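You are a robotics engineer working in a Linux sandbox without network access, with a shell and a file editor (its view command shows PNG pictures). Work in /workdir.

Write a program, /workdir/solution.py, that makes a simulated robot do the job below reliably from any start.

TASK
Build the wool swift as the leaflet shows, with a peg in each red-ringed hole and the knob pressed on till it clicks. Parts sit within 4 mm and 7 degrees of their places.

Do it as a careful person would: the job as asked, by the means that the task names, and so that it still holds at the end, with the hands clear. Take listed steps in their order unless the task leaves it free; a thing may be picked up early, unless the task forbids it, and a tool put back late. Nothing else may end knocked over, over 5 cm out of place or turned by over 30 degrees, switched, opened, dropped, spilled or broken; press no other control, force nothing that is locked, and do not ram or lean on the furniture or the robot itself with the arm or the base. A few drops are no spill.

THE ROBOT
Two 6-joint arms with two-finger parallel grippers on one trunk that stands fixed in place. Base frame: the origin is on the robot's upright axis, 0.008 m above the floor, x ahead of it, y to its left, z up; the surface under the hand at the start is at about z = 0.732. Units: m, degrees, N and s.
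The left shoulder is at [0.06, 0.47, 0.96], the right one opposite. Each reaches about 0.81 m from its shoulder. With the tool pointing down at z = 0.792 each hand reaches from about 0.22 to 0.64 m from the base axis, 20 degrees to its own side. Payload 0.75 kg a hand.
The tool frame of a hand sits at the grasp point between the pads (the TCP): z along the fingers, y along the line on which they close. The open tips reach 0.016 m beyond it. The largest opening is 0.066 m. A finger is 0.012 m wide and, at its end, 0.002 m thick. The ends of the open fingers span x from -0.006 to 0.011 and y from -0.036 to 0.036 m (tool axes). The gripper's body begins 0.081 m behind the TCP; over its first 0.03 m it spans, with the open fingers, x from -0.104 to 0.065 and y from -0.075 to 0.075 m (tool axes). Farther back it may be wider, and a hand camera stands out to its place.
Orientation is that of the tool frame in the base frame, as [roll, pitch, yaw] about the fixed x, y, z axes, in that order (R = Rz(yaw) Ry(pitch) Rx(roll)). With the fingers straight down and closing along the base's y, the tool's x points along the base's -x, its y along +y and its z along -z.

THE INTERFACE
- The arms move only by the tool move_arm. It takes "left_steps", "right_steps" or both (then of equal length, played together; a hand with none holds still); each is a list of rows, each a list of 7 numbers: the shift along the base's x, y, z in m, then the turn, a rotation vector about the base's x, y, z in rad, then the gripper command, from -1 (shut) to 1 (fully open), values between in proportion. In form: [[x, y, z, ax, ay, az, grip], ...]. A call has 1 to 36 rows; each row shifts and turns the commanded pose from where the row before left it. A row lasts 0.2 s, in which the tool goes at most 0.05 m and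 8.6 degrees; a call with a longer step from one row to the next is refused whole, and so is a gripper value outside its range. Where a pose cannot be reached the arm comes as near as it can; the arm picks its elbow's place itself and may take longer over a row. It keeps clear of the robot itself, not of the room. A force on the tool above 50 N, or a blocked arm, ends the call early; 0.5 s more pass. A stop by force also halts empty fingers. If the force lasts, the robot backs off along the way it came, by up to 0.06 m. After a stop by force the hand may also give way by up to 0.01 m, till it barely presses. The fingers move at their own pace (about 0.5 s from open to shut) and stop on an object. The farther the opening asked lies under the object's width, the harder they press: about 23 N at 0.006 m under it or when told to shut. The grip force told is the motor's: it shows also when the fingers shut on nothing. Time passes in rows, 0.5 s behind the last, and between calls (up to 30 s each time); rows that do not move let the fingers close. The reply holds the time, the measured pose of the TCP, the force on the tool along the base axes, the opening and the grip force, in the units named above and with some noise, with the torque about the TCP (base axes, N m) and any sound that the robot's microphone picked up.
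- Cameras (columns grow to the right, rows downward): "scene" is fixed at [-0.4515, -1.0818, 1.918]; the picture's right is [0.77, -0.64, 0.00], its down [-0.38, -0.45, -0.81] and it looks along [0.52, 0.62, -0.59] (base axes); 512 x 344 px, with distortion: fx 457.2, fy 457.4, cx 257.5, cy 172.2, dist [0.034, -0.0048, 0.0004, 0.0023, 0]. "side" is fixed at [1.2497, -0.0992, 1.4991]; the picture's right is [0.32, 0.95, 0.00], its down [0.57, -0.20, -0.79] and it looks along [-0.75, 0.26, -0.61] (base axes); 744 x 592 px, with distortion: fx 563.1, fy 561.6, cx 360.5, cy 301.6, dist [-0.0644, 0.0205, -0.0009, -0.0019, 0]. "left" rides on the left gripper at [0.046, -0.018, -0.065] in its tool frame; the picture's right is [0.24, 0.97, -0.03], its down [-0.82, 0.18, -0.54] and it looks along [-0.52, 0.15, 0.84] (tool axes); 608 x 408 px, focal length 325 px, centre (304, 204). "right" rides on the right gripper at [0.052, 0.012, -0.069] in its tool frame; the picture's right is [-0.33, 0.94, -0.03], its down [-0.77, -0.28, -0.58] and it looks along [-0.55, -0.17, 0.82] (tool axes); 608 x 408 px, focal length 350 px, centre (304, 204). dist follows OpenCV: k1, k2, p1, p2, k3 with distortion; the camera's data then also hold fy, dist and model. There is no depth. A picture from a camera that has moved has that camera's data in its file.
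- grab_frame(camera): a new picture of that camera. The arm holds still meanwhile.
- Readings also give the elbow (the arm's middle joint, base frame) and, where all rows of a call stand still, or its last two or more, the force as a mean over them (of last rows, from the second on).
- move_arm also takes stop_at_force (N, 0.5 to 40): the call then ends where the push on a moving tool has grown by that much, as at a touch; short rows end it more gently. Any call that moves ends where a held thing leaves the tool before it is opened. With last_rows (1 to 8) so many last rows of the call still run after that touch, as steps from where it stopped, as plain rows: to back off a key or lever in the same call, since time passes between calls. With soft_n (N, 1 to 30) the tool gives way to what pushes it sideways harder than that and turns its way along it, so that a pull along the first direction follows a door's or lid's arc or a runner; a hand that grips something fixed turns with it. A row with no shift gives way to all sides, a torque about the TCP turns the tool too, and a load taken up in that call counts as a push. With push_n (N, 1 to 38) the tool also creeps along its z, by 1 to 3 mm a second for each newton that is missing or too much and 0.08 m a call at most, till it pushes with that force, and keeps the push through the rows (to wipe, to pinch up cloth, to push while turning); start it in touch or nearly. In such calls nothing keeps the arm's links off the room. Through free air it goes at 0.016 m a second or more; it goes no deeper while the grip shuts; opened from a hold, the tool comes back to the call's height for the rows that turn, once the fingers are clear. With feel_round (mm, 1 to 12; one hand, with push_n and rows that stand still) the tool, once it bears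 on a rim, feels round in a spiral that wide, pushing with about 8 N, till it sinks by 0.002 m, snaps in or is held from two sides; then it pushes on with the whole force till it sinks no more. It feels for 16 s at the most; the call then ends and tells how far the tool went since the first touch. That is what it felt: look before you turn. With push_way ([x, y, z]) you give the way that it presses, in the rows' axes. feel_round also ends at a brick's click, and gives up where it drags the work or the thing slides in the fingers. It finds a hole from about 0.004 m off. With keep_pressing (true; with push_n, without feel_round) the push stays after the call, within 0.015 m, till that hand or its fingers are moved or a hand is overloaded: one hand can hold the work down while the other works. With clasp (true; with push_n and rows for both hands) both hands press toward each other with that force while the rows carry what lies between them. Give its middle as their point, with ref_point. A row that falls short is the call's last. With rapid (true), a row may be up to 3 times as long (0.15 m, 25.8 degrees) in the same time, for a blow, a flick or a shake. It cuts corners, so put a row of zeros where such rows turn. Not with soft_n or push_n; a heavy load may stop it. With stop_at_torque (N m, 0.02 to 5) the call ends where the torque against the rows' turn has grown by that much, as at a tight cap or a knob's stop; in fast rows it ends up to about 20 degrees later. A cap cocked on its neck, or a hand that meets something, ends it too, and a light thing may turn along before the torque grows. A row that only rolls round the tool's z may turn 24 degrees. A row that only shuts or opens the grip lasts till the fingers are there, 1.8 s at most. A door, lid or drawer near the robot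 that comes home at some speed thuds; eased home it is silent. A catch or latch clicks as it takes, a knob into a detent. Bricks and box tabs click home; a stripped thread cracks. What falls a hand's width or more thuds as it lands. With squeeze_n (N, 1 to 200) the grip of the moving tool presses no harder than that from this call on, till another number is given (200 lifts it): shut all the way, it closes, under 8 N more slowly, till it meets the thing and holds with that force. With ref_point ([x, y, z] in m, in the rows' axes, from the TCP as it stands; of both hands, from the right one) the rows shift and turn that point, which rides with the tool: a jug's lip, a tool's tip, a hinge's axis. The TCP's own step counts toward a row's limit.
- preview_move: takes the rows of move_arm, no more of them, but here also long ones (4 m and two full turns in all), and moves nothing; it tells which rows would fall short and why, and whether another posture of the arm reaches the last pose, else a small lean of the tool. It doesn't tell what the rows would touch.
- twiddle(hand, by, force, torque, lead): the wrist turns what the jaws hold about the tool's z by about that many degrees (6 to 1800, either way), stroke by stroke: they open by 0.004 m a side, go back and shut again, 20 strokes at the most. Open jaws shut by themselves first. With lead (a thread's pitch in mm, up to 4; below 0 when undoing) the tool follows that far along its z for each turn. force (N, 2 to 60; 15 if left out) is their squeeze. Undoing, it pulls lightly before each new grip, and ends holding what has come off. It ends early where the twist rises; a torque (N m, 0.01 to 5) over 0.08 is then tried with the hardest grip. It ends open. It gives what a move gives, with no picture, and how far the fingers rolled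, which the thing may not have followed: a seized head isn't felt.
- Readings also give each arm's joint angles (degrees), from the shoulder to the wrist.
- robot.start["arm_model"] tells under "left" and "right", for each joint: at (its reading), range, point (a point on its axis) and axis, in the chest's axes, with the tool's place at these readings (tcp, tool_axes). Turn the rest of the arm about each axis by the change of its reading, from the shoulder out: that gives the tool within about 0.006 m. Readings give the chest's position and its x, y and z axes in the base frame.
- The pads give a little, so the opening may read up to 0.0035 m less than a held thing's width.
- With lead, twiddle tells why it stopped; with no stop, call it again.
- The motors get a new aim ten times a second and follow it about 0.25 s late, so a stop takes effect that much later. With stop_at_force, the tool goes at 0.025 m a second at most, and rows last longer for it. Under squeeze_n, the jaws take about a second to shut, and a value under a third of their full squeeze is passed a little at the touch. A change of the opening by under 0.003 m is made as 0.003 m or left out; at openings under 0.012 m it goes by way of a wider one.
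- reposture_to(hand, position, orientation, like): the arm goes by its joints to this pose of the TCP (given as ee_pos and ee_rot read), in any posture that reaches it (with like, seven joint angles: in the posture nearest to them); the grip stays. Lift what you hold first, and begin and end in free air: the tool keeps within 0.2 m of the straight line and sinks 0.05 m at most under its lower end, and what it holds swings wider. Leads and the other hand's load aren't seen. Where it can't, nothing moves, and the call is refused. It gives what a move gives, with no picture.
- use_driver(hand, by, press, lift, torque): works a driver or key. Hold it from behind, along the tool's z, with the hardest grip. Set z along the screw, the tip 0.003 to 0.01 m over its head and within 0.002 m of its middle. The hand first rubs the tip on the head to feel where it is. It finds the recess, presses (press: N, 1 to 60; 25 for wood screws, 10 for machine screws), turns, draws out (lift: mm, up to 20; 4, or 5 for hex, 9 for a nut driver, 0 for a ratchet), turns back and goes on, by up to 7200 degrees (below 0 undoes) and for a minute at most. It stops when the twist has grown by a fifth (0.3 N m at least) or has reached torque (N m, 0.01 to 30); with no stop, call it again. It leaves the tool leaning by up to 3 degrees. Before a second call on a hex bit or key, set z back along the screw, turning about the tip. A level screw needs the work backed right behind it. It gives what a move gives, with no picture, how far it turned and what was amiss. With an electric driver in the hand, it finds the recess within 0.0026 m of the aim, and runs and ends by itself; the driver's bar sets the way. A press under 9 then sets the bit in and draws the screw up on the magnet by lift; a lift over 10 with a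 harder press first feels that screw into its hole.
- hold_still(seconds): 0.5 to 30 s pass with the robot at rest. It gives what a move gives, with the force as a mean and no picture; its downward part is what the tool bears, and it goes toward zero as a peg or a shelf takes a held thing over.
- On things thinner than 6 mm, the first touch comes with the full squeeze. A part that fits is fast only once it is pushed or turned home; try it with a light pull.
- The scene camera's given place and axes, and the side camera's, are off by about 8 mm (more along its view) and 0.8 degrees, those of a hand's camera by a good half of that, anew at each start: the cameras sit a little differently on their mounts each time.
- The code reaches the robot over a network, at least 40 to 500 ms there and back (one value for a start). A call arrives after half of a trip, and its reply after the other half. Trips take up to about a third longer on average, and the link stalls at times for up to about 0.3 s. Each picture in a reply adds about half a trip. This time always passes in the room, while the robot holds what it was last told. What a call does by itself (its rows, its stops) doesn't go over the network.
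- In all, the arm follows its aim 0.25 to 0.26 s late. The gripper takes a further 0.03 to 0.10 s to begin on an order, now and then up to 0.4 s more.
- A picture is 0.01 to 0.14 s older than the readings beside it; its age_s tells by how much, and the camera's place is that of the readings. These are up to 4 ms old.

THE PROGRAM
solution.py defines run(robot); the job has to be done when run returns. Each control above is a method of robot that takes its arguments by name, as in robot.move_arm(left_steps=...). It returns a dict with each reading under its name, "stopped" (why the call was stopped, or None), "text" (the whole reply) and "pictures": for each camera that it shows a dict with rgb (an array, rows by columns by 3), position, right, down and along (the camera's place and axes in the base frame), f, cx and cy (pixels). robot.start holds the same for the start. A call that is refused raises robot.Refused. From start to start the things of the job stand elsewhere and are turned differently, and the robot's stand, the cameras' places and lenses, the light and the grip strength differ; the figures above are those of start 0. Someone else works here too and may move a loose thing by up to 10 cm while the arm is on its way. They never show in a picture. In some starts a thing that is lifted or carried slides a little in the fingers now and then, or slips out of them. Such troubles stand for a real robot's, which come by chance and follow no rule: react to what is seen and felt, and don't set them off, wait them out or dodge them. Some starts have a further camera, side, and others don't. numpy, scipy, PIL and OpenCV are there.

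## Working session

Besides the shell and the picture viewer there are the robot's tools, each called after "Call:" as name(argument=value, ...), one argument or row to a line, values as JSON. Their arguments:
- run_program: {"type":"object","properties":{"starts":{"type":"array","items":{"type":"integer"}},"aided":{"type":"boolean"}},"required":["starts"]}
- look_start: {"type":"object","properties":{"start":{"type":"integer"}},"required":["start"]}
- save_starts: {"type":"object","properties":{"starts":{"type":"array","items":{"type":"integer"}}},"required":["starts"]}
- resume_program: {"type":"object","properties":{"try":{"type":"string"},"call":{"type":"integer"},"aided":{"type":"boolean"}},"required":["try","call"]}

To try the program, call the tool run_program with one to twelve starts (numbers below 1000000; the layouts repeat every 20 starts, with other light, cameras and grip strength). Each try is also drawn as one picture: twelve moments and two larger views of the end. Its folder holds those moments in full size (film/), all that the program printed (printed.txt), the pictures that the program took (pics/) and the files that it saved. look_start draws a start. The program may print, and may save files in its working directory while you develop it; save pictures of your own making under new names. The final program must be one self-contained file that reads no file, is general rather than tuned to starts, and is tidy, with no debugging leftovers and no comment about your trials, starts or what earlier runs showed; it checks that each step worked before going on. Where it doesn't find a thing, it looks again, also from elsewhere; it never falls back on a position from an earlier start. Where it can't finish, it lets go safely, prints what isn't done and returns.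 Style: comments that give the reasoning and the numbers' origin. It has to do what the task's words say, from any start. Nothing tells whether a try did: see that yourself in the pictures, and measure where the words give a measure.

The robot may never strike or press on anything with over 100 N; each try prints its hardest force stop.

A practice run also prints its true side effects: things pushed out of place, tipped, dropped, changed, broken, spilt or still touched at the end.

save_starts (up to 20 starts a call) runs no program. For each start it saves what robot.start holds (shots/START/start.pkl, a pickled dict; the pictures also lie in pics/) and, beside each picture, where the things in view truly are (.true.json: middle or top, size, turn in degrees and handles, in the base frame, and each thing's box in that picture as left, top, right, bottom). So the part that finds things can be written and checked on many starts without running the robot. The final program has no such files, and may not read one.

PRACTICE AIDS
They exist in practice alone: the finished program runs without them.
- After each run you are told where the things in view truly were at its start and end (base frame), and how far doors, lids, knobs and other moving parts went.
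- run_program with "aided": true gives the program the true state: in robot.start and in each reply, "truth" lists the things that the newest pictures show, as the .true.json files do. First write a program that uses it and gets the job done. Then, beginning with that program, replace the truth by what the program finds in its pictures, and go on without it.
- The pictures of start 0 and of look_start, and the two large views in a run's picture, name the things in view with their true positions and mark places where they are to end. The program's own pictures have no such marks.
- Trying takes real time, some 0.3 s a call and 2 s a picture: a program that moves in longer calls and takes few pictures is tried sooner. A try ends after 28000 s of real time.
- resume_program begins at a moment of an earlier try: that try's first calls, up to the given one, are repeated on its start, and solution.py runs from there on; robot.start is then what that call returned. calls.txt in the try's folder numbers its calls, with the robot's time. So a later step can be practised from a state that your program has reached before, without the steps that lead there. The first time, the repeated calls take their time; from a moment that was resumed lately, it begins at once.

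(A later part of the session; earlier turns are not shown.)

```bash
cd /workdir && wc -l src/* && cat src/00_head.py src/10_shape.py src/20_arm.py
```

```text
  114 src/00_head.py
  184 src/10_shape.py
  275 src/20_arm.py
   95 src/30_view.py
  107 src/35_calib.py
  116 src/40_fit.py
   95 src/45_search.py
  159 src/50_part.py
  303 src/60_bench.py
  424 src/70_build.py
 1872 total
"""Builds the wool swift: foot, cross foot, spindle, bush, light arm, dark arm, knob, four pegs.

The readings of the arms are degrees off and the holes leave about a millimetre, so the program first
calibrates both arms and hand cameras on the grain of the board's felt. It then finds the parts by fitting
their shapes to the edges in the pictures. Each part is looked at again before it is gripped, in the fingers
over its seat, and after it is let go; a step that did not work is done again from wherever the part lies.

Units are metres and radians; poses are 4 x 4 matrices in the base frame.
"""
import contextlib
import functools
import itertools

import cv2
import numpy as np
from scipy.spatial import ConvexHull
from scipy.spatial.transform import Rotation

MM = 0.001
DEG = np.pi / 180
UP = np.array([0.0, 0.0, 1.0])


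class Setback(Exception):
    """A step went wrong in a way that a fresh look and another try may mend."""


class Unreachable(Setback):
    """A move was not begun, because there is no safe way to make it."""


# ---------------------------------------------------------------- geometry

def rot(vector):
    """Rotation matrix of a rotation vector."""
    return cv2.Rodrigues(np.asarray(vector, float))[0]


def rotvec(matrix):
    return Rotation.from_matrix(matrix).as_rotvec()


def rot_x(angle):
    return rot([angle, 0, 0])


def rot_y(angle):
    return rot([0, angle, 0])


def rot_z(angle):
    return rot([0, 0, angle])


def pose(position=(0, 0, 0), axes=None):
    result = np.eye(4)
    result[:3, 3] = position
    if axes is not None:
        result[:3, :3] = axes
    return result


def inverse(frame):
    return pose(-frame[:3, 3] @ frame[:3, :3], frame[:3, :3].T)


def apply(frame, points):
    return np.asarray(points) @ frame[:3, :3].T + frame[:3, 3]


def shifted(frame, shift):
    return pose(frame[:3, 3] + shift, frame[:3, :3])


def moved(frame, twist):
    """The frame shifted along and turned about its own axes."""
    return frame @ pose(twist[:3], rot(twist[3:6]))


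def twist_between(start, end):
    """The twist for which moved(start, twist) is end."""
    step = inverse(start) @ end
    return np.r_[step[:3, 3], rotvec(step[:3, :3])]


def norm(vectors):
    return np.sqrt(np.sum(np.square(vectors), axis=-1))


def unit(vectors):
    return vectors / np.maximum(norm(vectors), 1e-12)[..., None]


def bearing(vector):
    return np.arctan2(vector[1], vector[0])


def wrap(angle, period=2 * np.pi):
    return (angle + period / 2) % period - period / 2


def tilt_of(frame):
    return np.arccos(np.clip(frame[2, 2], -1, 1))


def blur(image, sigma):
    return cv2.GaussianBlur(image, (0, 0), sigma)


def vertex_offset(before, peak, after):
    """Where a parabola through three equally spaced values has its top, from the middle one."""
    return 0.5 * (before - after) / np.minimum(before + after - 2 * peak, -1e-9)


# ---------------------------------------------------------------- shapes

class Shape:
    """A rigid thing: convex solids, which hide and obstruct, and short pieces of edge to seek in pictures.

    Solids are given by their corners and edges as (middle, span, normal of one face, normal of the other), in mm.
    """

    def __init__(self, solids, edges=(), scale=1.0, spacing=6):
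        hulls = [ConvexHull(np.array(corners, float)) for corners in solids]
        size = scale * MM
        self.planes = [np.unique(hull.equations.round(5), axis=0) * [1, 1, 1, size] for hull in hulls]
        self.corners = np.concatenate([hull.points for hull in hulls]) * size
        self.low, self.high = self.corners.min(0), self.corners.max(0)
        self.middle = (self.low + self.high) / 2
        self.skin = np.concatenate([surface_points(hull, spacing) for hull in hulls]) * size
        self.edges = np.reshape(edges, (-1, 4, 3)) * np.array([size, size, 1, 1])[:, None]

    def outline(self, eye):
        """Middles and spans of the edges that show from here: silhouettes, and creases sharper than 40 degrees."""
        middles, spans, one, other = self.edges.transpose(1, 0, 2)
        faces_one, faces_other = np.sum((eye - middles) * one, 1) > 0, np.sum((eye - middles) * other, 1) > 0
        sharp = np.sum(one * other, 1) < np.cos(40 * DEG)
        shows = (faces_one != faces_other) | (faces_one & sharp)
        return middles[shows], spans[shows]

    def hides(self, points, eye, margin):
        """For each point, whether a solid, grown by the margin, cuts the line from it to the eye."""
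        hidden = np.zeros(len(points), bool)
        for planes in self.planes:
            near, far = (ends @ planes[:, :3].T + planes[:, 3] - margin for ends in (points, eye))
            cut = near / (near - far + 1e-12)
            enters, leaves = np.where(near > 0, cut, 0).max(1), np.where(far > 0, cut, 1).min(1)
            hidden |= (enters < leaves) & ~np.any((near > 0) & (far > 0), 1)
        return hidden

    def contains(self, points):
        return np.any([np.all(points @ planes[:, :3].T + planes[:, 3] < 0, 1) for planes in self.planes], 0)

    def distance(self, points, enough):
        """How near the nearest point comes (below 0: inside); no more than is enough."""
        points = points[np.all((points > self.low - enough) & (points < self.high + enough), 1)]
        return min((points @ planes[:, :3].T + planes[:, 3]).max(1).min(initial=enough) for planes in self.planes)


def surface_points(hull, spacing):
    points = [hull.points]
    for triangle in hull.points[hull.simplices]:
        count = int(1.5 * norm(triangle - np.roll(triangle, 1, 0)).max() / spacing) + 1
        i, j = np.triu_indices(count + 1)
        points.append(np.c_[i, j - i, count - j] @ triangle / count)
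    points = np.concatenate(points)
    _, firsts = np.unique(np.round(points / spacing), axis=0, return_index=True)
    return points[np.union1d(firsts, hull.vertices)]


def box(low, high):
    return list(itertools.product(*zip(low, high)))


def straight_edge(start, end, one, other, piece=9):
    start, end = np.array(start, float), np.array(end, float)
    count = int(norm(end - start) / piece) + 1
    span = (end - start) / count
    return [(start + (k + 0.5) * span, span, one, other) for k in range(count)]


def box_edges(low, high, piece=9):
    edges = []
    for along, a, b in ((0, 1, 2), (1, 2, 0), (2, 0, 1)):
        for sign_a, sign_b in itertools.product((-1, 1), repeat=2):
            one, other = sign_a * np.eye(3)[a], sign_b * np.eye(3)[b]
            start = np.where(one + other > 0, high, low)
            edges += straight_edge(start, np.where(np.arange(3) == along, high, start), one, other, piece)
    return edges


def spokes(count, phase=0.0):
    angles = (np.arange(count) + phase) * 2 * np.pi / count
    return np.c_[np.cos(angles), np.sin(angles), np.zeros(count)]


def rim_edge(middle, diameter, facing):
    """A hole's rim or a painted ring, on a face that looks up (1) or down (-1)."""
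    return [(middle + out * diameter / 2, np.cross(UP, out) * diameter / 4, facing * UP, np.zeros(3))
            for out in spokes(10)]


def turned_shape(profile, scale, bores=()):
    """A part from the lathe, by its (radius, height) from the bottom up, and the bores in its bottom and its top."""
    profile = np.array([(0, profile[0][1]), *profile, (0, profile[-1][1])], float)
    normals = unit(np.diff(profile, axis=0)) @ [[0, -1], [1, 0]]

    def at(flat, out):
        return flat[0] * out + flat[1] * UP

    edges = []
    for corner, below, above in zip(profile[1:], normals, normals[1:]):
        count = 12 + int(corner[0])
        for out in spokes(count):
            span = np.cross(UP, out) * 2 * np.pi * corner[0] / count
            edges.append((at(corner, out), span, at(below, out), at(above, out)))
    solids = []
    for start, end, normal in zip(profile, profile[1:], normals):
        if end[1] > start[1]:
            solids.append([at(flat, out) for flat in (start, end) for out in spokes(12)])
        if end[1] > start[1] + 2:
            for before, out, after in zip(spokes(36, -0.5), spokes(36), spokes(36, 0.5)):
                edges += straight_edge(at(start, out), at(end, out), at(normal, before), at(normal, after), 6)
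    for bore, height, facing in zip(bores, (0, profile[-1, 1]), (-1, 1)):
        edges += rim_edge(height * UP, bore, facing)
    return Shape(solids, edges, scale)


def bar_shape(size, notch_up, scale, holes=(), rings=()):
    """A bar along x, lying on z = 0, with a half-lap notch a millimetre wider than itself and a hole in that."""
    length, width, height = size
    end, side, notch = length / 2, width / 2, width / 2 + 0.5
    web, mouth, facing = (0, height, 1) if notch_up else (height, 0, -1)
    halves = [((notch, -side, 0), (end, side, height)), ((-end, -side, 0), (-notch, side, height))]
    middle = (-notch, -side, min(web, height / 2)), (notch, side, max(web, height / 2))
    edges = [edge for part in (*halves, middle) for edge in box_edges(*part) if abs(abs(edge[0][0]) - notch) > 0.1]
    for x in (-notch, notch):
        wall = np.array([-np.sign(x), 0, 0])
        lip = x * (1 + 0.7 / notch)   # the middle of its chamfer
        edges += straight_edge((lip, -side, mouth - 0.7 * facing), (lip, side, mouth - 0.7 * facing), facing * UP, wall)
        edges += straight_edge((x, -side, height / 2), (x, side, height / 2), facing * UP, wall)
        for y in (-side, side):
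            edges += straight_edge((x, y, height / 2), (x, y, mouth), (0, np.sign(y), 0), wall, 12)
    edges += rim_edge(height / 2 * UP, CENTRE_HOLE, facing) + rim_edge(web * UP, CENTRE_HOLE, -facing)
    for x in holes:
        edges += rim_edge(np.array([x, 0, height - 0.6]), PEG_HOLE, 1)
    for x in rings:
        edges += rim_edge(np.array([x, 0, height]), RING, 1)
    return Shape([box(*part) for part in (*halves, middle)], edges, scale)


def board_shape(scale):
    """The felt board (z = 0 on the felt, y along it) with the pegs' rack and the spindle's block, which are fixed."""
    corners = [np.r_[BOARD[:2] / 2 - inset, 0] for inset in (0, BOARD_RIM)]
    stands = [((26, -368, 0), (143, -264, 12.5)), ((-94, -275, 0), (-57, -238, 22))]
    edges = [edge for corner in corners for edge in box_edges(-corner - UP, corner, 20) if edge[0][2] == 0]
    edges += [edge for stand in stands for edge in box_edges(*stand)]
    return Shape([box(*stand) for stand in stands], edges, scale)


# The kit's sizes in mm, measured in the hand cameras' pictures. One scale for them all is found on the spot.
BOARD, BOARD_RIM = np.array([360.0, 880.0, 10.0]), 6
FOOT, ARM = (220, 36, 24), (335, 30, 20)
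PEG_HOLES = (-150, -113, -76, 76, 113, 150)
CENTRE_HOLE, PEG_HOLE, KNOB_HOLE, RING = 11.8, 10.2, 7.5, 21   # diameters as they show, within the holes' chamfers
SPINDLE = [(4.4, 0), (5, 1), (5, 57.5), (3.25, 57.5), (3.25, 67.5), (2.4, 69)]
BUSH = [(18.2, 0), (19, 0.8), (19, 15.2), (18.2, 16)]
KNOB = [(12, 0), (15, 2.5), (15, 15.5), (12, 21.5), (7, 24), (2, 25.5)]
PEG = [(3.7, 0), (4.35, 1), (4.35, 11.5), (7.8, 11.5), (8.2, 15.5), (6.3, 24), (6.4, 90), (9.3, 97.5), (9.1, 100.5),
       (7.1, 106), (4, 108.5)]

# The robot's own shapes. A finger's inner face is y = 0 at its tip; it tapers as its own camera shows. The hand's
# body is as described, but split into rails, bracket, cameras and wrist as the fixed cameras show them.
FINGER = Shape([box((-2, 0, 16.4), (8.3, 2.5, 16.4)) + box((-37, 8, -81), (28, 44, -81))])
HAND = Shape([box((-42, -77, -150), (42, 77, -80)), box((-118, -27, -160), (-42, 27, -84)),
              box((42, -45, -110), (68, 45, -62)), box((-38, -38, -238), (38, 38, -150))], spacing=14)
FOREARM_SHAPE = Shape([box((-35, -40, -30), (35, 40, 300))], spacing=30)
PLATFORM = Shape([box((-180, -600, 773), (183, 600, 835))]
                 + [box((-10, y - 70, 835), (130, y + 70, 1000)) for y in (-470, 470)], spacing=200)


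def skin_of(bodies):
    """Points all over some bodies; a body is a shape with its pose."""
    return np.concatenate([apply(frame, shape.skin) for shape, frame in bodies])


def clearance(points, bodies, enough):
    return min((shape.distance(apply(inverse(frame), points), enough) for shape, frame in bodies), default=enough)


def hidden_by(bodies, points, eye, margin):
    hidden = np.zeros(len(points), bool)
    for shape, frame in bodies:
        back = inverse(frame)
        hidden |= shape.hides(apply(back, points), apply(back, eye), margin)
    return hidden


# ---------------------------------------------------------------- the arms

# Link lengths as robot.start["arm_model"] gives them; its third joint is a dummy.
JOINTS = [0, 1, 3, 4, 5, 6]
UPPER_ARM = np.array([0.05955, 0.0, 0.3])
FOREARM = 0.3
WRIST_TO_TCP = 0.1997
# The part of the joints' ranges that keeps off a straight elbow and a straight wrist, and the part that is easy.
USABLE = np.array([[-120, -70, 28, -130, 10, -172], [120, 70, 168, 130, 122, 172]]) * DEG
EASY = np.array([[-80, -30, 70, -40, 35, -90], [80, 52, 140, 40, 100, 90]]) * DEG
FINGERS_DOWN = np.diag([-1.0, 1.0, -1.0])
STIFFNESS = np.array([100, 230, 340, 75, 100, 10])   # of the joints in N m a radian, measured by pressing
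FULL_OPENING = 0.066
MAX_ROWS = 36


def eased(rows, gentleness):
    """The shares of a way that are done after each of at least so many rows, starting and ending slowly."""
    share = np.linspace(0, 1, int(np.ceil(rows - 0.01)) + 1)[1:]
    return share - gentleness * np.sin(2 * np.pi * share) / (2 * np.pi)


class Arm:
    """One arm: its kinematics, its calibration, and moves that make up for sag and friction."""

    def __init__(self, robot, name):
        self.robot, self.name = robot, name
        self.side = 1 if name == "left" else -1
        self.shoulder = np.array([0.06, 0.47 * self.side, 0.96])
        self.other = None                # the other arm
        self.trim = np.zeros(6)          # what the command needs beyond the model of sag and friction
        self.heading = np.zeros(6)       # which way each joint was last driven
        self.opening = FULL_OPENING
        self.held = None                 # the part in the fingers,
        self.hold = None                 # and its pose in the tool frame
        self.clicks = 0                  # how many were heard while this arm moved
        self.read(robot.start)
        self.mount = inverse(self.read_pose) @ told_camera_pose(robot.start["pictures"][name])
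        self.set_errors(np.zeros(17))
        self.aim = self.joints.copy()
        self.command = self.forward(self.joints + self.lead(self.joints))

    def set_errors(self, errors):
        """Takes on a calibration: six joint zeros, the camera's twist on its mount, the base's shift and tilt."""
        self.errors, self.zero_error = errors, errors[:6]
        self.camera = moved(self.mount, errors[6:12])
        self.base = moved(pose(self.shoulder), np.r_[errors[12:], 0]) @ pose(-self.shoulder)

    def read(self, reply):
        self.reply = reply
        axes = Rotation.from_euler("xyz", reply[self.name + "_ee_rot"], degrees=True).as_matrix()
        self.read_pose = pose(reply[self.name + "_ee_pos"], axes)
        # The pose is read ten times finer than the joint angles.
        joints = self.solve(self.read_pose)
        self.joints = np.array(reply[self.name + "_joint angles"])[JOINTS] * DEG if joints is None else joints
        self.gap = reply[self.name + "_finger_gap"]

    def links(self, joints):
        """Elbow, wrist and tool pose for these joint angles. The left arm's rolling joints are mirrored."""
        swing, shoulder, elbow, roll, pitch, spin = joints
        upper = rot_z(-self.side * swing) @ rot_y(shoulder)
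        fore = upper @ rot_y(elbow)
        axes = fore @ rot_z(-self.side * roll) @ rot_y(pitch) @ rot_z(-self.side * spin)
        elbow_at = self.shoulder + upper @ UPPER_ARM
        wrist_at = elbow_at + fore[:, 2] * FOREARM
        return elbow_at, wrist_at, pose(wrist_at + axes[:, 2] * WRIST_TO_TCP, axes)

    def forward(self, joints):
        return self.links(joints)[2]

    def solve(self, tool):
        """Joint angles for a tool pose (elbow up, wrist bent down), or None if it is out of reach."""
        wrist = tool[:3, 3] - tool[:3, 2] * WRIST_TO_TCP - self.shoulder
        distance, upper = norm(wrist), norm(UPPER_ARM)
        if not 0.1 < distance < upper + FOREARM:
            return None
        crank = np.arctan2(UPPER_ARM[0], UPPER_ARM[2])
        bend = np.arccos((distance ** 2 - upper ** 2 - FOREARM ** 2) / (2 * upper * FOREARM))
        shoulder = (np.arctan2(norm(wrist[:2]), wrist[2]) - crank
                    - np.arctan2(FOREARM * np.sin(bend), upper + FOREARM * np.cos(bend)))
        swing = bearing(wrist)
        rest = (rot_z(swing) @ rot_y(shoulder + bend + crank)).T @ tool[:3, :3]
        roll, spin = np.arctan2(rest[1, 2], rest[0, 2]), np.arctan2(rest[2, 1], -rest[2, 0])
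        return np.array([-self.side * swing, shoulder, bend + crank, -self.side * roll, tilt_of(rest),
                         -self.side * spin])

    def tool_at(self, joints):
        """The true pose of the tool when the joints read these angles."""
        return self.base @ self.forward(joints + self.zero_error)

    @property
    def tool(self):
        return self.tool_at(self.joints)

    def joints_for(self, tool):
        """What the joints read with the tool at a true pose, or None if that is beyond their usable ranges."""
        joints = self.solve(inverse(self.base) @ tool)
        if joints is None:
            return None
        joints -= self.zero_error
        return joints if np.all((joints > USABLE[0]) & (joints < USABLE[1])) else None

    def reach(self, tool):
        joints = self.joints_for(tool)
        if joints is None:
            raise Unreachable(f"the {self.name} arm cannot reach there")
        return joints

    def strain(self, tool):
        """How awkward a tool pose is: 0 if easy, infinite if it leaves a joint no room for corrections."""
        joints = self.joints_for(tool)
        if joints is None:
            return np.inf
        excess = np.maximum(((joints - EASY) / (USABLE - EASY)).max(0), 0)
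        return excess @ excess if excess.max() < 0.85 else np.inf

    def bodies(self, joints, opening):
        """Both fingers, the hand and the forearm."""
        elbow, wrist, tool = self.links(joints + self.zero_error)
        tool = self.base @ tool
        finger = pose([0, opening / 2, 0])
        forearm = rot_z(bearing(wrist - self.shoulder)) @ rot_y(joints[1] + joints[2])
        return [(FINGER, tool @ finger), (FINGER, tool @ np.diag([1, -1, 1, 1]) @ finger), (HAND, tool),
                (FOREARM_SHAPE, pose(elbow, forearm))]

    def laden(self, joints):
        """The arm's bodies with what it holds."""
        load = [(self.held.shape, self.tool_at(joints) @ self.hold)] if self.held else []
        return self.bodies(joints, max(self.gap, self.opening)) + load

    def lead(self, joints):
        """How far the command has to lie beyond the joint angles that the arm is to come to rest at.

        Measured on this robot: gravity pulls shoulder, elbow and wrist below their command. Friction leaves the
        heavy joints a dead band on either side, which at the shoulder grows with the reach (2.3 degrees at 0.55 m).
        """
        reach = norm(self.forward(joints)[:2, 3] - self.shoulder[:2])
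        band = np.clip(3.0 * (reach - 0.22), 0.2, 1.1)
        sag = np.array([0, 0.2 - band, -0.42, 0, -0.35, 0])
        return (sag + self.heading * np.array([0.08, band, 0.15, 0, 0, 0.1])) * DEG

    def row_to(self, joints, wind_up=0.0):
        """The rows that take the command to where the joints read these angles, and by the wind-up beyond."""
        step = joints - self.aim
        self.heading = np.clip(self.heading + step / (0.12 * DEG), -1, 1)
        self.aim = joints
        target = self.forward(joints + self.lead(joints) + self.trim + wind_up)
        twist = np.r_[target[:3, 3] - self.command[:3, 3], rotvec(target[:3, :3] @ self.command[:3, :3].T)]
        self.command = target
        count = int(max(norm(twist[:3]) / 0.048, norm(twist[3:]) / (8.3 * DEG))) + 1
        return [twist / count] * count

    def play(self, rows):
        grip = 2 * self.opening / FULL_OPENING - 1
        for first in range(0, len(rows), MAX_ROWS):
            steps = [[*map(float, row), float(grip)] for row in rows[first:first + MAX_ROWS]]
            self.read(self.robot.move_arm(**{self.name + "_steps": steps}))
            self.clicks += any(sound in str(self.reply.get("heard")) for sound in ("click", "snap"))
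            if self.reply["stopped"] or "out of reach" in self.reply["text"]:
                self.restart()
                raise Setback(f"the {self.name} arm did not get there: {self.reply['stopped'] or 'out of reach'}")

    def restart(self):
        """After a stop the robot goes on from where the arm stands."""
        self.aim, self.command = self.joints.copy(), self.read_pose.copy()
        self.trim, self.heading = np.zeros(6), np.zeros(6)

    def follow(self, *ways):
        """Goes along ways of joint angles, one set to a row. The arm lags by a row, so it waits at the corners."""
        rows = []
        for way in filter(len, ways):
            rows += [row for joints in way for row in self.row_to(joints)] + [np.zeros(6)]
        self.play(rows)

    def move(self, *ways):
        """Follows longer ways through free air, and learns how the robot's command drifts from the one kept here."""
        self.trim = np.zeros(6)
        self.follow(*ways)
        aimed = self.forward(self.aim)
        self.command = moved(self.command, 0.3 * twist_between(aimed, self.read_pose))
        trace("   move miss", (self.read_pose - aimed)[:3, 3] / MM)

    def line(self, start, end, step=0.02):
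        """The straight way between two true tool poses, slow near its ends, or None if it leaves the reach."""
        twist = twist_between(start, end)
        shares = eased(max(norm(twist[:3]) / step, norm(twist[3:]) / (6 * DEG)), 0.7)
        way = [self.joints_for(moved(start, twist * share)) for share in shares]
        return None if any(joints is None for joints in way) else way

    def swing(self, start, end, step=0.035):
        """The way between two sets of joint angles when all joints turn evenly."""
        tools = [self.forward(joints) for joints in np.linspace(start, end, 7)]
        twists = np.array([twist_between(a, b) for a, b in zip(tools, tools[1:])])
        shares = eased(6 * max(norm(twists[:, :3]).max() / step, norm(twists[:, 3:]).max() / (6.5 * DEG)), 0.25)
        return [start + (end - start) * share for share in shares]

    def glide(self, goal, step=0.012):
        way = self.line(self.tool_at(self.aim), goal, step)
        if way is None:
            raise Unreachable(f"the {self.name} arm cannot reach there")
        self.follow(way)

    def miss(self, goal, point):
        """From where a point of the tool frame is to where it would be with the tool at the goal."""
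        return apply(goal, point) - apply(self.tool, point)

    def nudge(self, goal, point, push=0, fine=False):
        """One correcting move that brings a point of the tool frame to where the goal pose has it.

        After any move the light joints come to rest some 0.2 degrees off by chance, so not all six coordinates
        can be met. What counts is the point's place in plan; its height and the tool's turn count less.
        A fine move does without the shoulder, and slackens its command so that it does not creep.
        For a push (N) straight down, each joint is wound up by its share of it: merely aiming lower would drag
        the work outward, since the joints are unequally stiff.
        """
        def error(tool):
            return np.r_[apply(goal, point) - apply(tool, point), rotvec(goal[:3, :3] @ tool[:3, :3].T)]

        now = error(self.tool)
        slope = np.array([now - error(self.tool_at(self.joints + d)) for d in 1e-4 * np.eye(6)]).T / 1e-4
        if fine:
            slope[:, 1] = self.heading[1] = 0
        weighted = slope.T / np.array([0.3 * MM, 0.3 * MM, 0.6 * MM, 0.8 * DEG, 0.8 * DEG, 0.8 * DEG]) ** 2
        cure = np.linalg.solve(weighted @ slope + np.eye(6) / DEG ** 2, weighted)
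        # What the last move left undone is partly chance and partly a lasting error: learn a third of it,
        # but not the height that the work holds the tool at.
        undone = np.clip(self.aim - self.joints, -DEG, DEG)
        self.trim += (undone - cure[:, 2] * (slope[2] @ undone) if push else undone) / 3
        self.trim = np.clip(self.trim, -1.5 * DEG, 1.5 * DEG)   # or a blocked hand would press ever harder
        self.aim = self.joints.copy()
        self.play(self.row_to(self.joints + cure @ now, -push * slope[2] / STIFFNESS))

    def settle(self, goal, point, within, height_within=1.5 * MM, tries=10, fine=False):
        """Nudges the tool till the point is at its place."""
        for _ in range(tries):
            miss = self.miss(goal, point)
            if norm(miss[:2]) < within and abs(miss[2]) < height_within:
                break
            self.nudge(goal, point, fine=fine and norm(miss) < 5 * MM)

    def sink(self, way, point, top, bottom, pushes):
        """Lowers the tool in short steps along a way, which gives its pose by a height; returns the last height.

        It is lined up over the top, where it may first touch. It ends at the bottom, at a click, or when each of
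        the pushes (N) in turn has failed to get it on.
        """
        def height():
            return -self.miss(way(0), point)[2]

        self.glide(way(top + 6 * MM))
        self.settle(way(top + 3.5 * MM), point, 0.7 * MM)
        trim, clicks, stalls = self.trim.copy(), self.clicks, 0
        for _ in range(50):
            before = height()
            if before < bottom or stalls == len(pushes) or self.clicks > clicks:
                break
            push = pushes[stalls]
            self.nudge(way(before if push else max(before - 3 * MM, bottom - 1.5 * MM)), point, push)
            trace("   sink", push, height() / MM, self.miss(way(height()), point)[:2] / MM, self.reply[self.name + "_contact_force"])
            stalls = stalls + 1 if before - height() < (1.5 if push else 0.6) * MM else 0
            if not stalls and height() > bottom + 3 * MM:
                self.settle(way(height()), point, 1.3 * MM, tries=2)
        self.trim = trim
        return height()

    def set_opening(self, opening):
        """Moves the fingers alone; they may take 0.5 s to begin and as long again to get there."""
        self.opening = float(np.clip(opening, 0, FULL_OPENING))
        self.play([np.zeros(6)] * 4)

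    def grips(self, part):
        """Whether the shut fingers stand as far apart as the part is wide; the pads give by up to 3.5 mm."""
        return -4.5 * MM < self.gap - part.width < 3 * MM
```

```bash
cd /workdir && cat src/30_view.py src/35_calib.py
```

```text
# ---------------------------------------------------------------- pictures

def told_camera_pose(picture):
    axes = np.array([picture["right"], picture["down"], picture["along"]]).T
    return pose(picture["position"], Rotation.from_matrix(axes).as_matrix())


class View:
    """A picture of a hand camera with the pose that it was taken from."""

    def __init__(self, arm):
        picture = arm.robot.grab_frame(camera=arm.name)["pictures"][arm.name]
        self.arm = arm
        self.rgb = np.ascontiguousarray(picture["rgb"], np.uint8)
        self.focal = picture["f"]
        self.centre = np.array([picture["cx"], picture["cy"]]) - 0.5   # counted from the first pixel's middle
        self.size = np.array(self.rgb.shape[1::-1])
        # The camera's told place and the tool's reading have noise of their own, so take their mean.
        told = told_camera_pose(picture) @ inverse(arm.mount)
        self.joints = arm.solve(moved(arm.read_pose, twist_between(arm.read_pose, told) / 2))
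        self.stance = [(each, each.joints, each.gap) for each in (arm, arm.other)]
        self.place()

    def place(self):
        self.pose = self.arm.tool_at(self.joints) @ self.arm.camera
        self.eye = self.pose[:3, 3]

    def project(self, points):
        local = (points - self.eye) @ self.pose[:3, :3]
        return local[..., :2] / np.maximum(local[..., 2:], 1e-4) * self.focal + self.centre

    def rays(self, pixels):
        flat = (pixels - self.centre) / self.focal
        return np.concatenate([flat, np.ones_like(flat[..., :1])], -1) @ self.pose[:3, :3].T

    def on_level(self, pixels, height):
        rays = self.rays(pixels)
        return self.eye + rays * (height - self.eye[2]) / rays[..., 2:]

    def from_above(self, image, grid):
        """An image of this view as it lies on a level grid."""
        corner = grid[0, 0]
        plane = self.pose[:3, :3].T @ np.c_[grid[0, 1] - corner, grid[1, 0] - corner, corner - self.eye]
        lens = np.r_[np.c_[self.focal * np.eye(2), self.centre], [UP]]
        flat = cv2.warpPerspective(image, lens @ plane, grid.shape[1::-1], flags=cv2.INTER_LINEAR | cv2.WARP_INVERSE_MAP)
        return flat

    def frames(self, pixels, margin=2):
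        return np.all((pixels > margin) & (pixels < self.size - 1 - margin), axis=-1)

    def screens(self):
        """What of the robot may be in the way: this hand's fingers and the other arm."""
        own, other = [arm.bodies(joints, gap) for arm, joints, gap in self.stance]
        return own[:2] + other

    def unscreened(self):
        """1 where the picture shows something else than the robot."""
        pixels = np.stack(np.meshgrid(*[np.arange(3.5, side, 8) for side in self.size]), -1)
        hidden = hidden_by(self.screens, self.eye + 0.5 * self.rays(pixels.reshape(-1, 2)), self.eye, 3 * MM)
        return np.kron(~hidden.reshape(pixels.shape[:2]), np.ones((8, 8))).astype(np.float32)

    def shows(self, points, others=()):
        """Which points are in the picture and hidden neither by the robot nor by these other bodies."""
        seen = self.frames(self.project(points))
        for bodies, margin in ((self.screens, 2 * MM), (others, -0.6 * MM)):
            if seen.any():
                seen[seen] = ~hidden_by(bodies, points[seen], self.eye, margin)
        return seen

    def tones(self):
        """Brightness, red against green, yellow against blue. Hue tells things apart better than shading does."""
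        mix = np.float32([[0.33, 0.33, 0.33], [1.5, -1.5, 0], [0.5, 0.5, -1]])
        return blur(self.rgb.astype(np.float32) @ mix.T, 0.8)

    def felt(self):
        """1 where the picture is green like the felt, whose sheen leaves only a faint tint."""
        red, green, blue = cv2.split(blur(self.rgb.astype(np.float32), 2.5))
        return ((green > 1.02 * red) & (green > 1.02 * blue) & (green > 45)).astype(np.float32)


def sample(image, pixels, method=cv2.INTER_LINEAR, border=cv2.BORDER_CONSTANT):
    """The image at a two-dimensional array of pixel places."""
    pixels = np.clip(pixels, -9, 9999).astype(np.float32)
    return cv2.remap(image, pixels, None, method, borderMode=border)


def level_grid(low, high, step, height):
    """Points of a level plane, x along the rows and y along the columns."""
    x, y = np.meshgrid(np.arange(low[0], high[0], step), np.arange(low[1], high[1], step), indexing="ij")
    return np.stack([x, y, np.full_like(x, height)], -1)


# ---------------------------------------------------------------- calibration on the felt

WORKSPACE = np.array([[0.10, -0.66], [0.86, 0.76]])   # what the hands reach, and half an arm of the swift more
PATCH = 16                                            # half a side of a matched patch of felt, mm


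def grain_map(view, grid):
    """The felt's grain (2 to 6 mm) as seen from above, at unit contrast, and how much of each patch is felt."""
    pixels = view.project(grid)
    mask = sample(cv2.erode(view.felt(), np.ones((7, 7))), pixels, cv2.INTER_NEAREST)
    mask *= norm(grid - view.eye) < 0.5   # farther off, a pixel is coarser than the grain
    grey = sample(view.rgb.astype(np.float32).mean(2), pixels, cv2.INTER_CUBIC) * mask

    def local_mean(image, sigma):
        return blur(image, sigma) / (blur(mask, sigma) + 1e-3)

    grain = (local_mean(grey, 0.8) - local_mean(grey, 3)) * mask
    grain /= np.sqrt(local_mean(grain ** 2, 8) + 0.1)
    return grain, cv2.blur(mask, (2 * PATCH + 1,) * 2)


def match_felt(views, height, reach):
    """Pixels of the same spots of felt in pairs of views, sought up to reach mm from where they are expected."""
    grid = level_grid(*WORKSPACE, MM, height)
    rim = PATCH + reach
    cells = np.mgrid[rim:grid.shape[0] - rim:20, rim:grid.shape[1] - rim:20].reshape(2, -1)
    spots = grid[cells[0], cells[1]]
    grains, usable = [], []
    for view in views:
        grain, cover = grain_map(view, grid)
        grains.append(grain)
        usable.append(cover[cells[0], cells[1]] > 0.85)
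    sights = [unit(spots - view.eye) for view in views]
    matches = []
    for a, b in itertools.combinations(range(len(views)), 2):
        # The grain is a sheen on the nap and looks alike only from within about 35 degrees.
        shared = np.flatnonzero(usable[a] & usable[b] & (np.sum(sights[a] * sights[b], 1) > np.cos(35 * DEG)))
        found = []
        for k in shared[::len(shared) // 30 + 1]:
            x, y = cells[:, k]
            patch = grains[a][x - PATCH:x + PATCH + 1, y - PATCH:y + PATCH + 1]
            area = grains[b][x - rim:x + rim + 1, y - rim:y + rim + 1]
            score = cv2.matchTemplate(area, patch, cv2.TM_CCORR) / patch.size
            i, j = np.unravel_index(score.argmax(), score.shape)
            if score[i, j] > 0.45 and 0 < min(i, j) and max(i, j) < 2 * reach:   # chance gives about 0.3
                shift = [i + vertex_offset(*score[i - 1:i + 2, j]), j + vertex_offset(*score[i, j - 1:j + 2]), reach]
                found.append([spots[k], spots[k] + (np.array(shift) - reach) * MM])
        if len(found) >= 3:
            here, there = np.transpose(found, (1, 0, 2))
            agree = norm(there - here - np.median(there - here, 0)) < 8 * MM
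            if agree.sum() >= max(3, len(found) / 2):
                matches.append((views[a], views[b], views[a].project(here[agree]), views[b].project(there[agree])))
    return matches


def calibrate(arms, views, height):
    """Finds the errors of both arms and the felt's height that make all views agree.

    Returns the height, and how uncertain it leaves the place of either tool over the middle of the table.
    """
    # Spreads from the robot's description: degrees at the wrist, less at the big joints, a few millimetres and
    # half a degree at the camera's mount and the arm's base, a centimetre in the height of the stand.
    arm_spread = np.r_[np.array([1, 0.6, 0.6, 2.5, 2.5, 2.5]) * DEG, [4 * MM] * 3, [0.35 * DEG] * 3,
                       [4 * MM] * 3, [0.25 * DEG] * 2]
    spread = np.r_[arm_spread, arm_spread, 15 * MM]
    state = np.r_[arms[0].errors, arms[1].errors, 0] / spread
    unknowns = np.eye(len(state))

    def adopt(values):
        values = values * spread
        for arm, own in zip(arms, values[:-1].reshape(2, -1)):
            arm.set_errors(own)
        for view in views:
            view.place()
        return height + values[-1]

    def pixel_errors(values):
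        level = adopt(values)
        return np.concatenate([b.project(a.on_level(in_a, level)) - in_b for a, b, in_a, in_b in matches])

    def tools_apart(values):
        level = adopt(values)
        left, right = [arm.tool_at(arm.solve(pose([0.35, 0, height], FINGERS_DOWN)))[:3, 3] for arm in arms]
        return np.r_[left - right, left[2] - level]

    def slopes(function):
        now = function(state)
        return now, np.stack([function(state + d) - now for d in 1e-3 * unknowns], -1) / 1e-3

    for reach in (45, 45, 25, 5):
        matches = match_felt(views, adopt(state), reach)
        if not matches:
            return height, np.inf
        # The matches of a pair share the noise of its two readings, so many count little more than a few.
        share = np.concatenate([np.full(len(m[2]), min(1, 6 / len(m[2]))) for m in matches])
        for tolerance in (reach, reach / 3, reach / 8, 1.0, 0.6):
            errors, slope = slopes(pixel_errors)
            weight = np.repeat(share / (1 + (norm(errors) / tolerance) ** 2) ** 2, 2) / max(0.4, tolerance / 4) ** 2
            slope = slope.reshape(-1, len(state))
            information = slope.T @ (slope * weight[:, None]) + unknowns
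            state = state - np.linalg.solve(information, slope.T @ (weight * errors.ravel()) + state)
        trace("calibration", reach, len(matches), sum(m[0].arm is not m[1].arm for m in matches), len(errors), np.percentile(norm(errors), [50, 90]))
    _, slope = slopes(tools_apart)
    doubt = np.sqrt(np.diag(slope @ np.linalg.solve(information, slope.T)).max())
    return adopt(state), doubt
```

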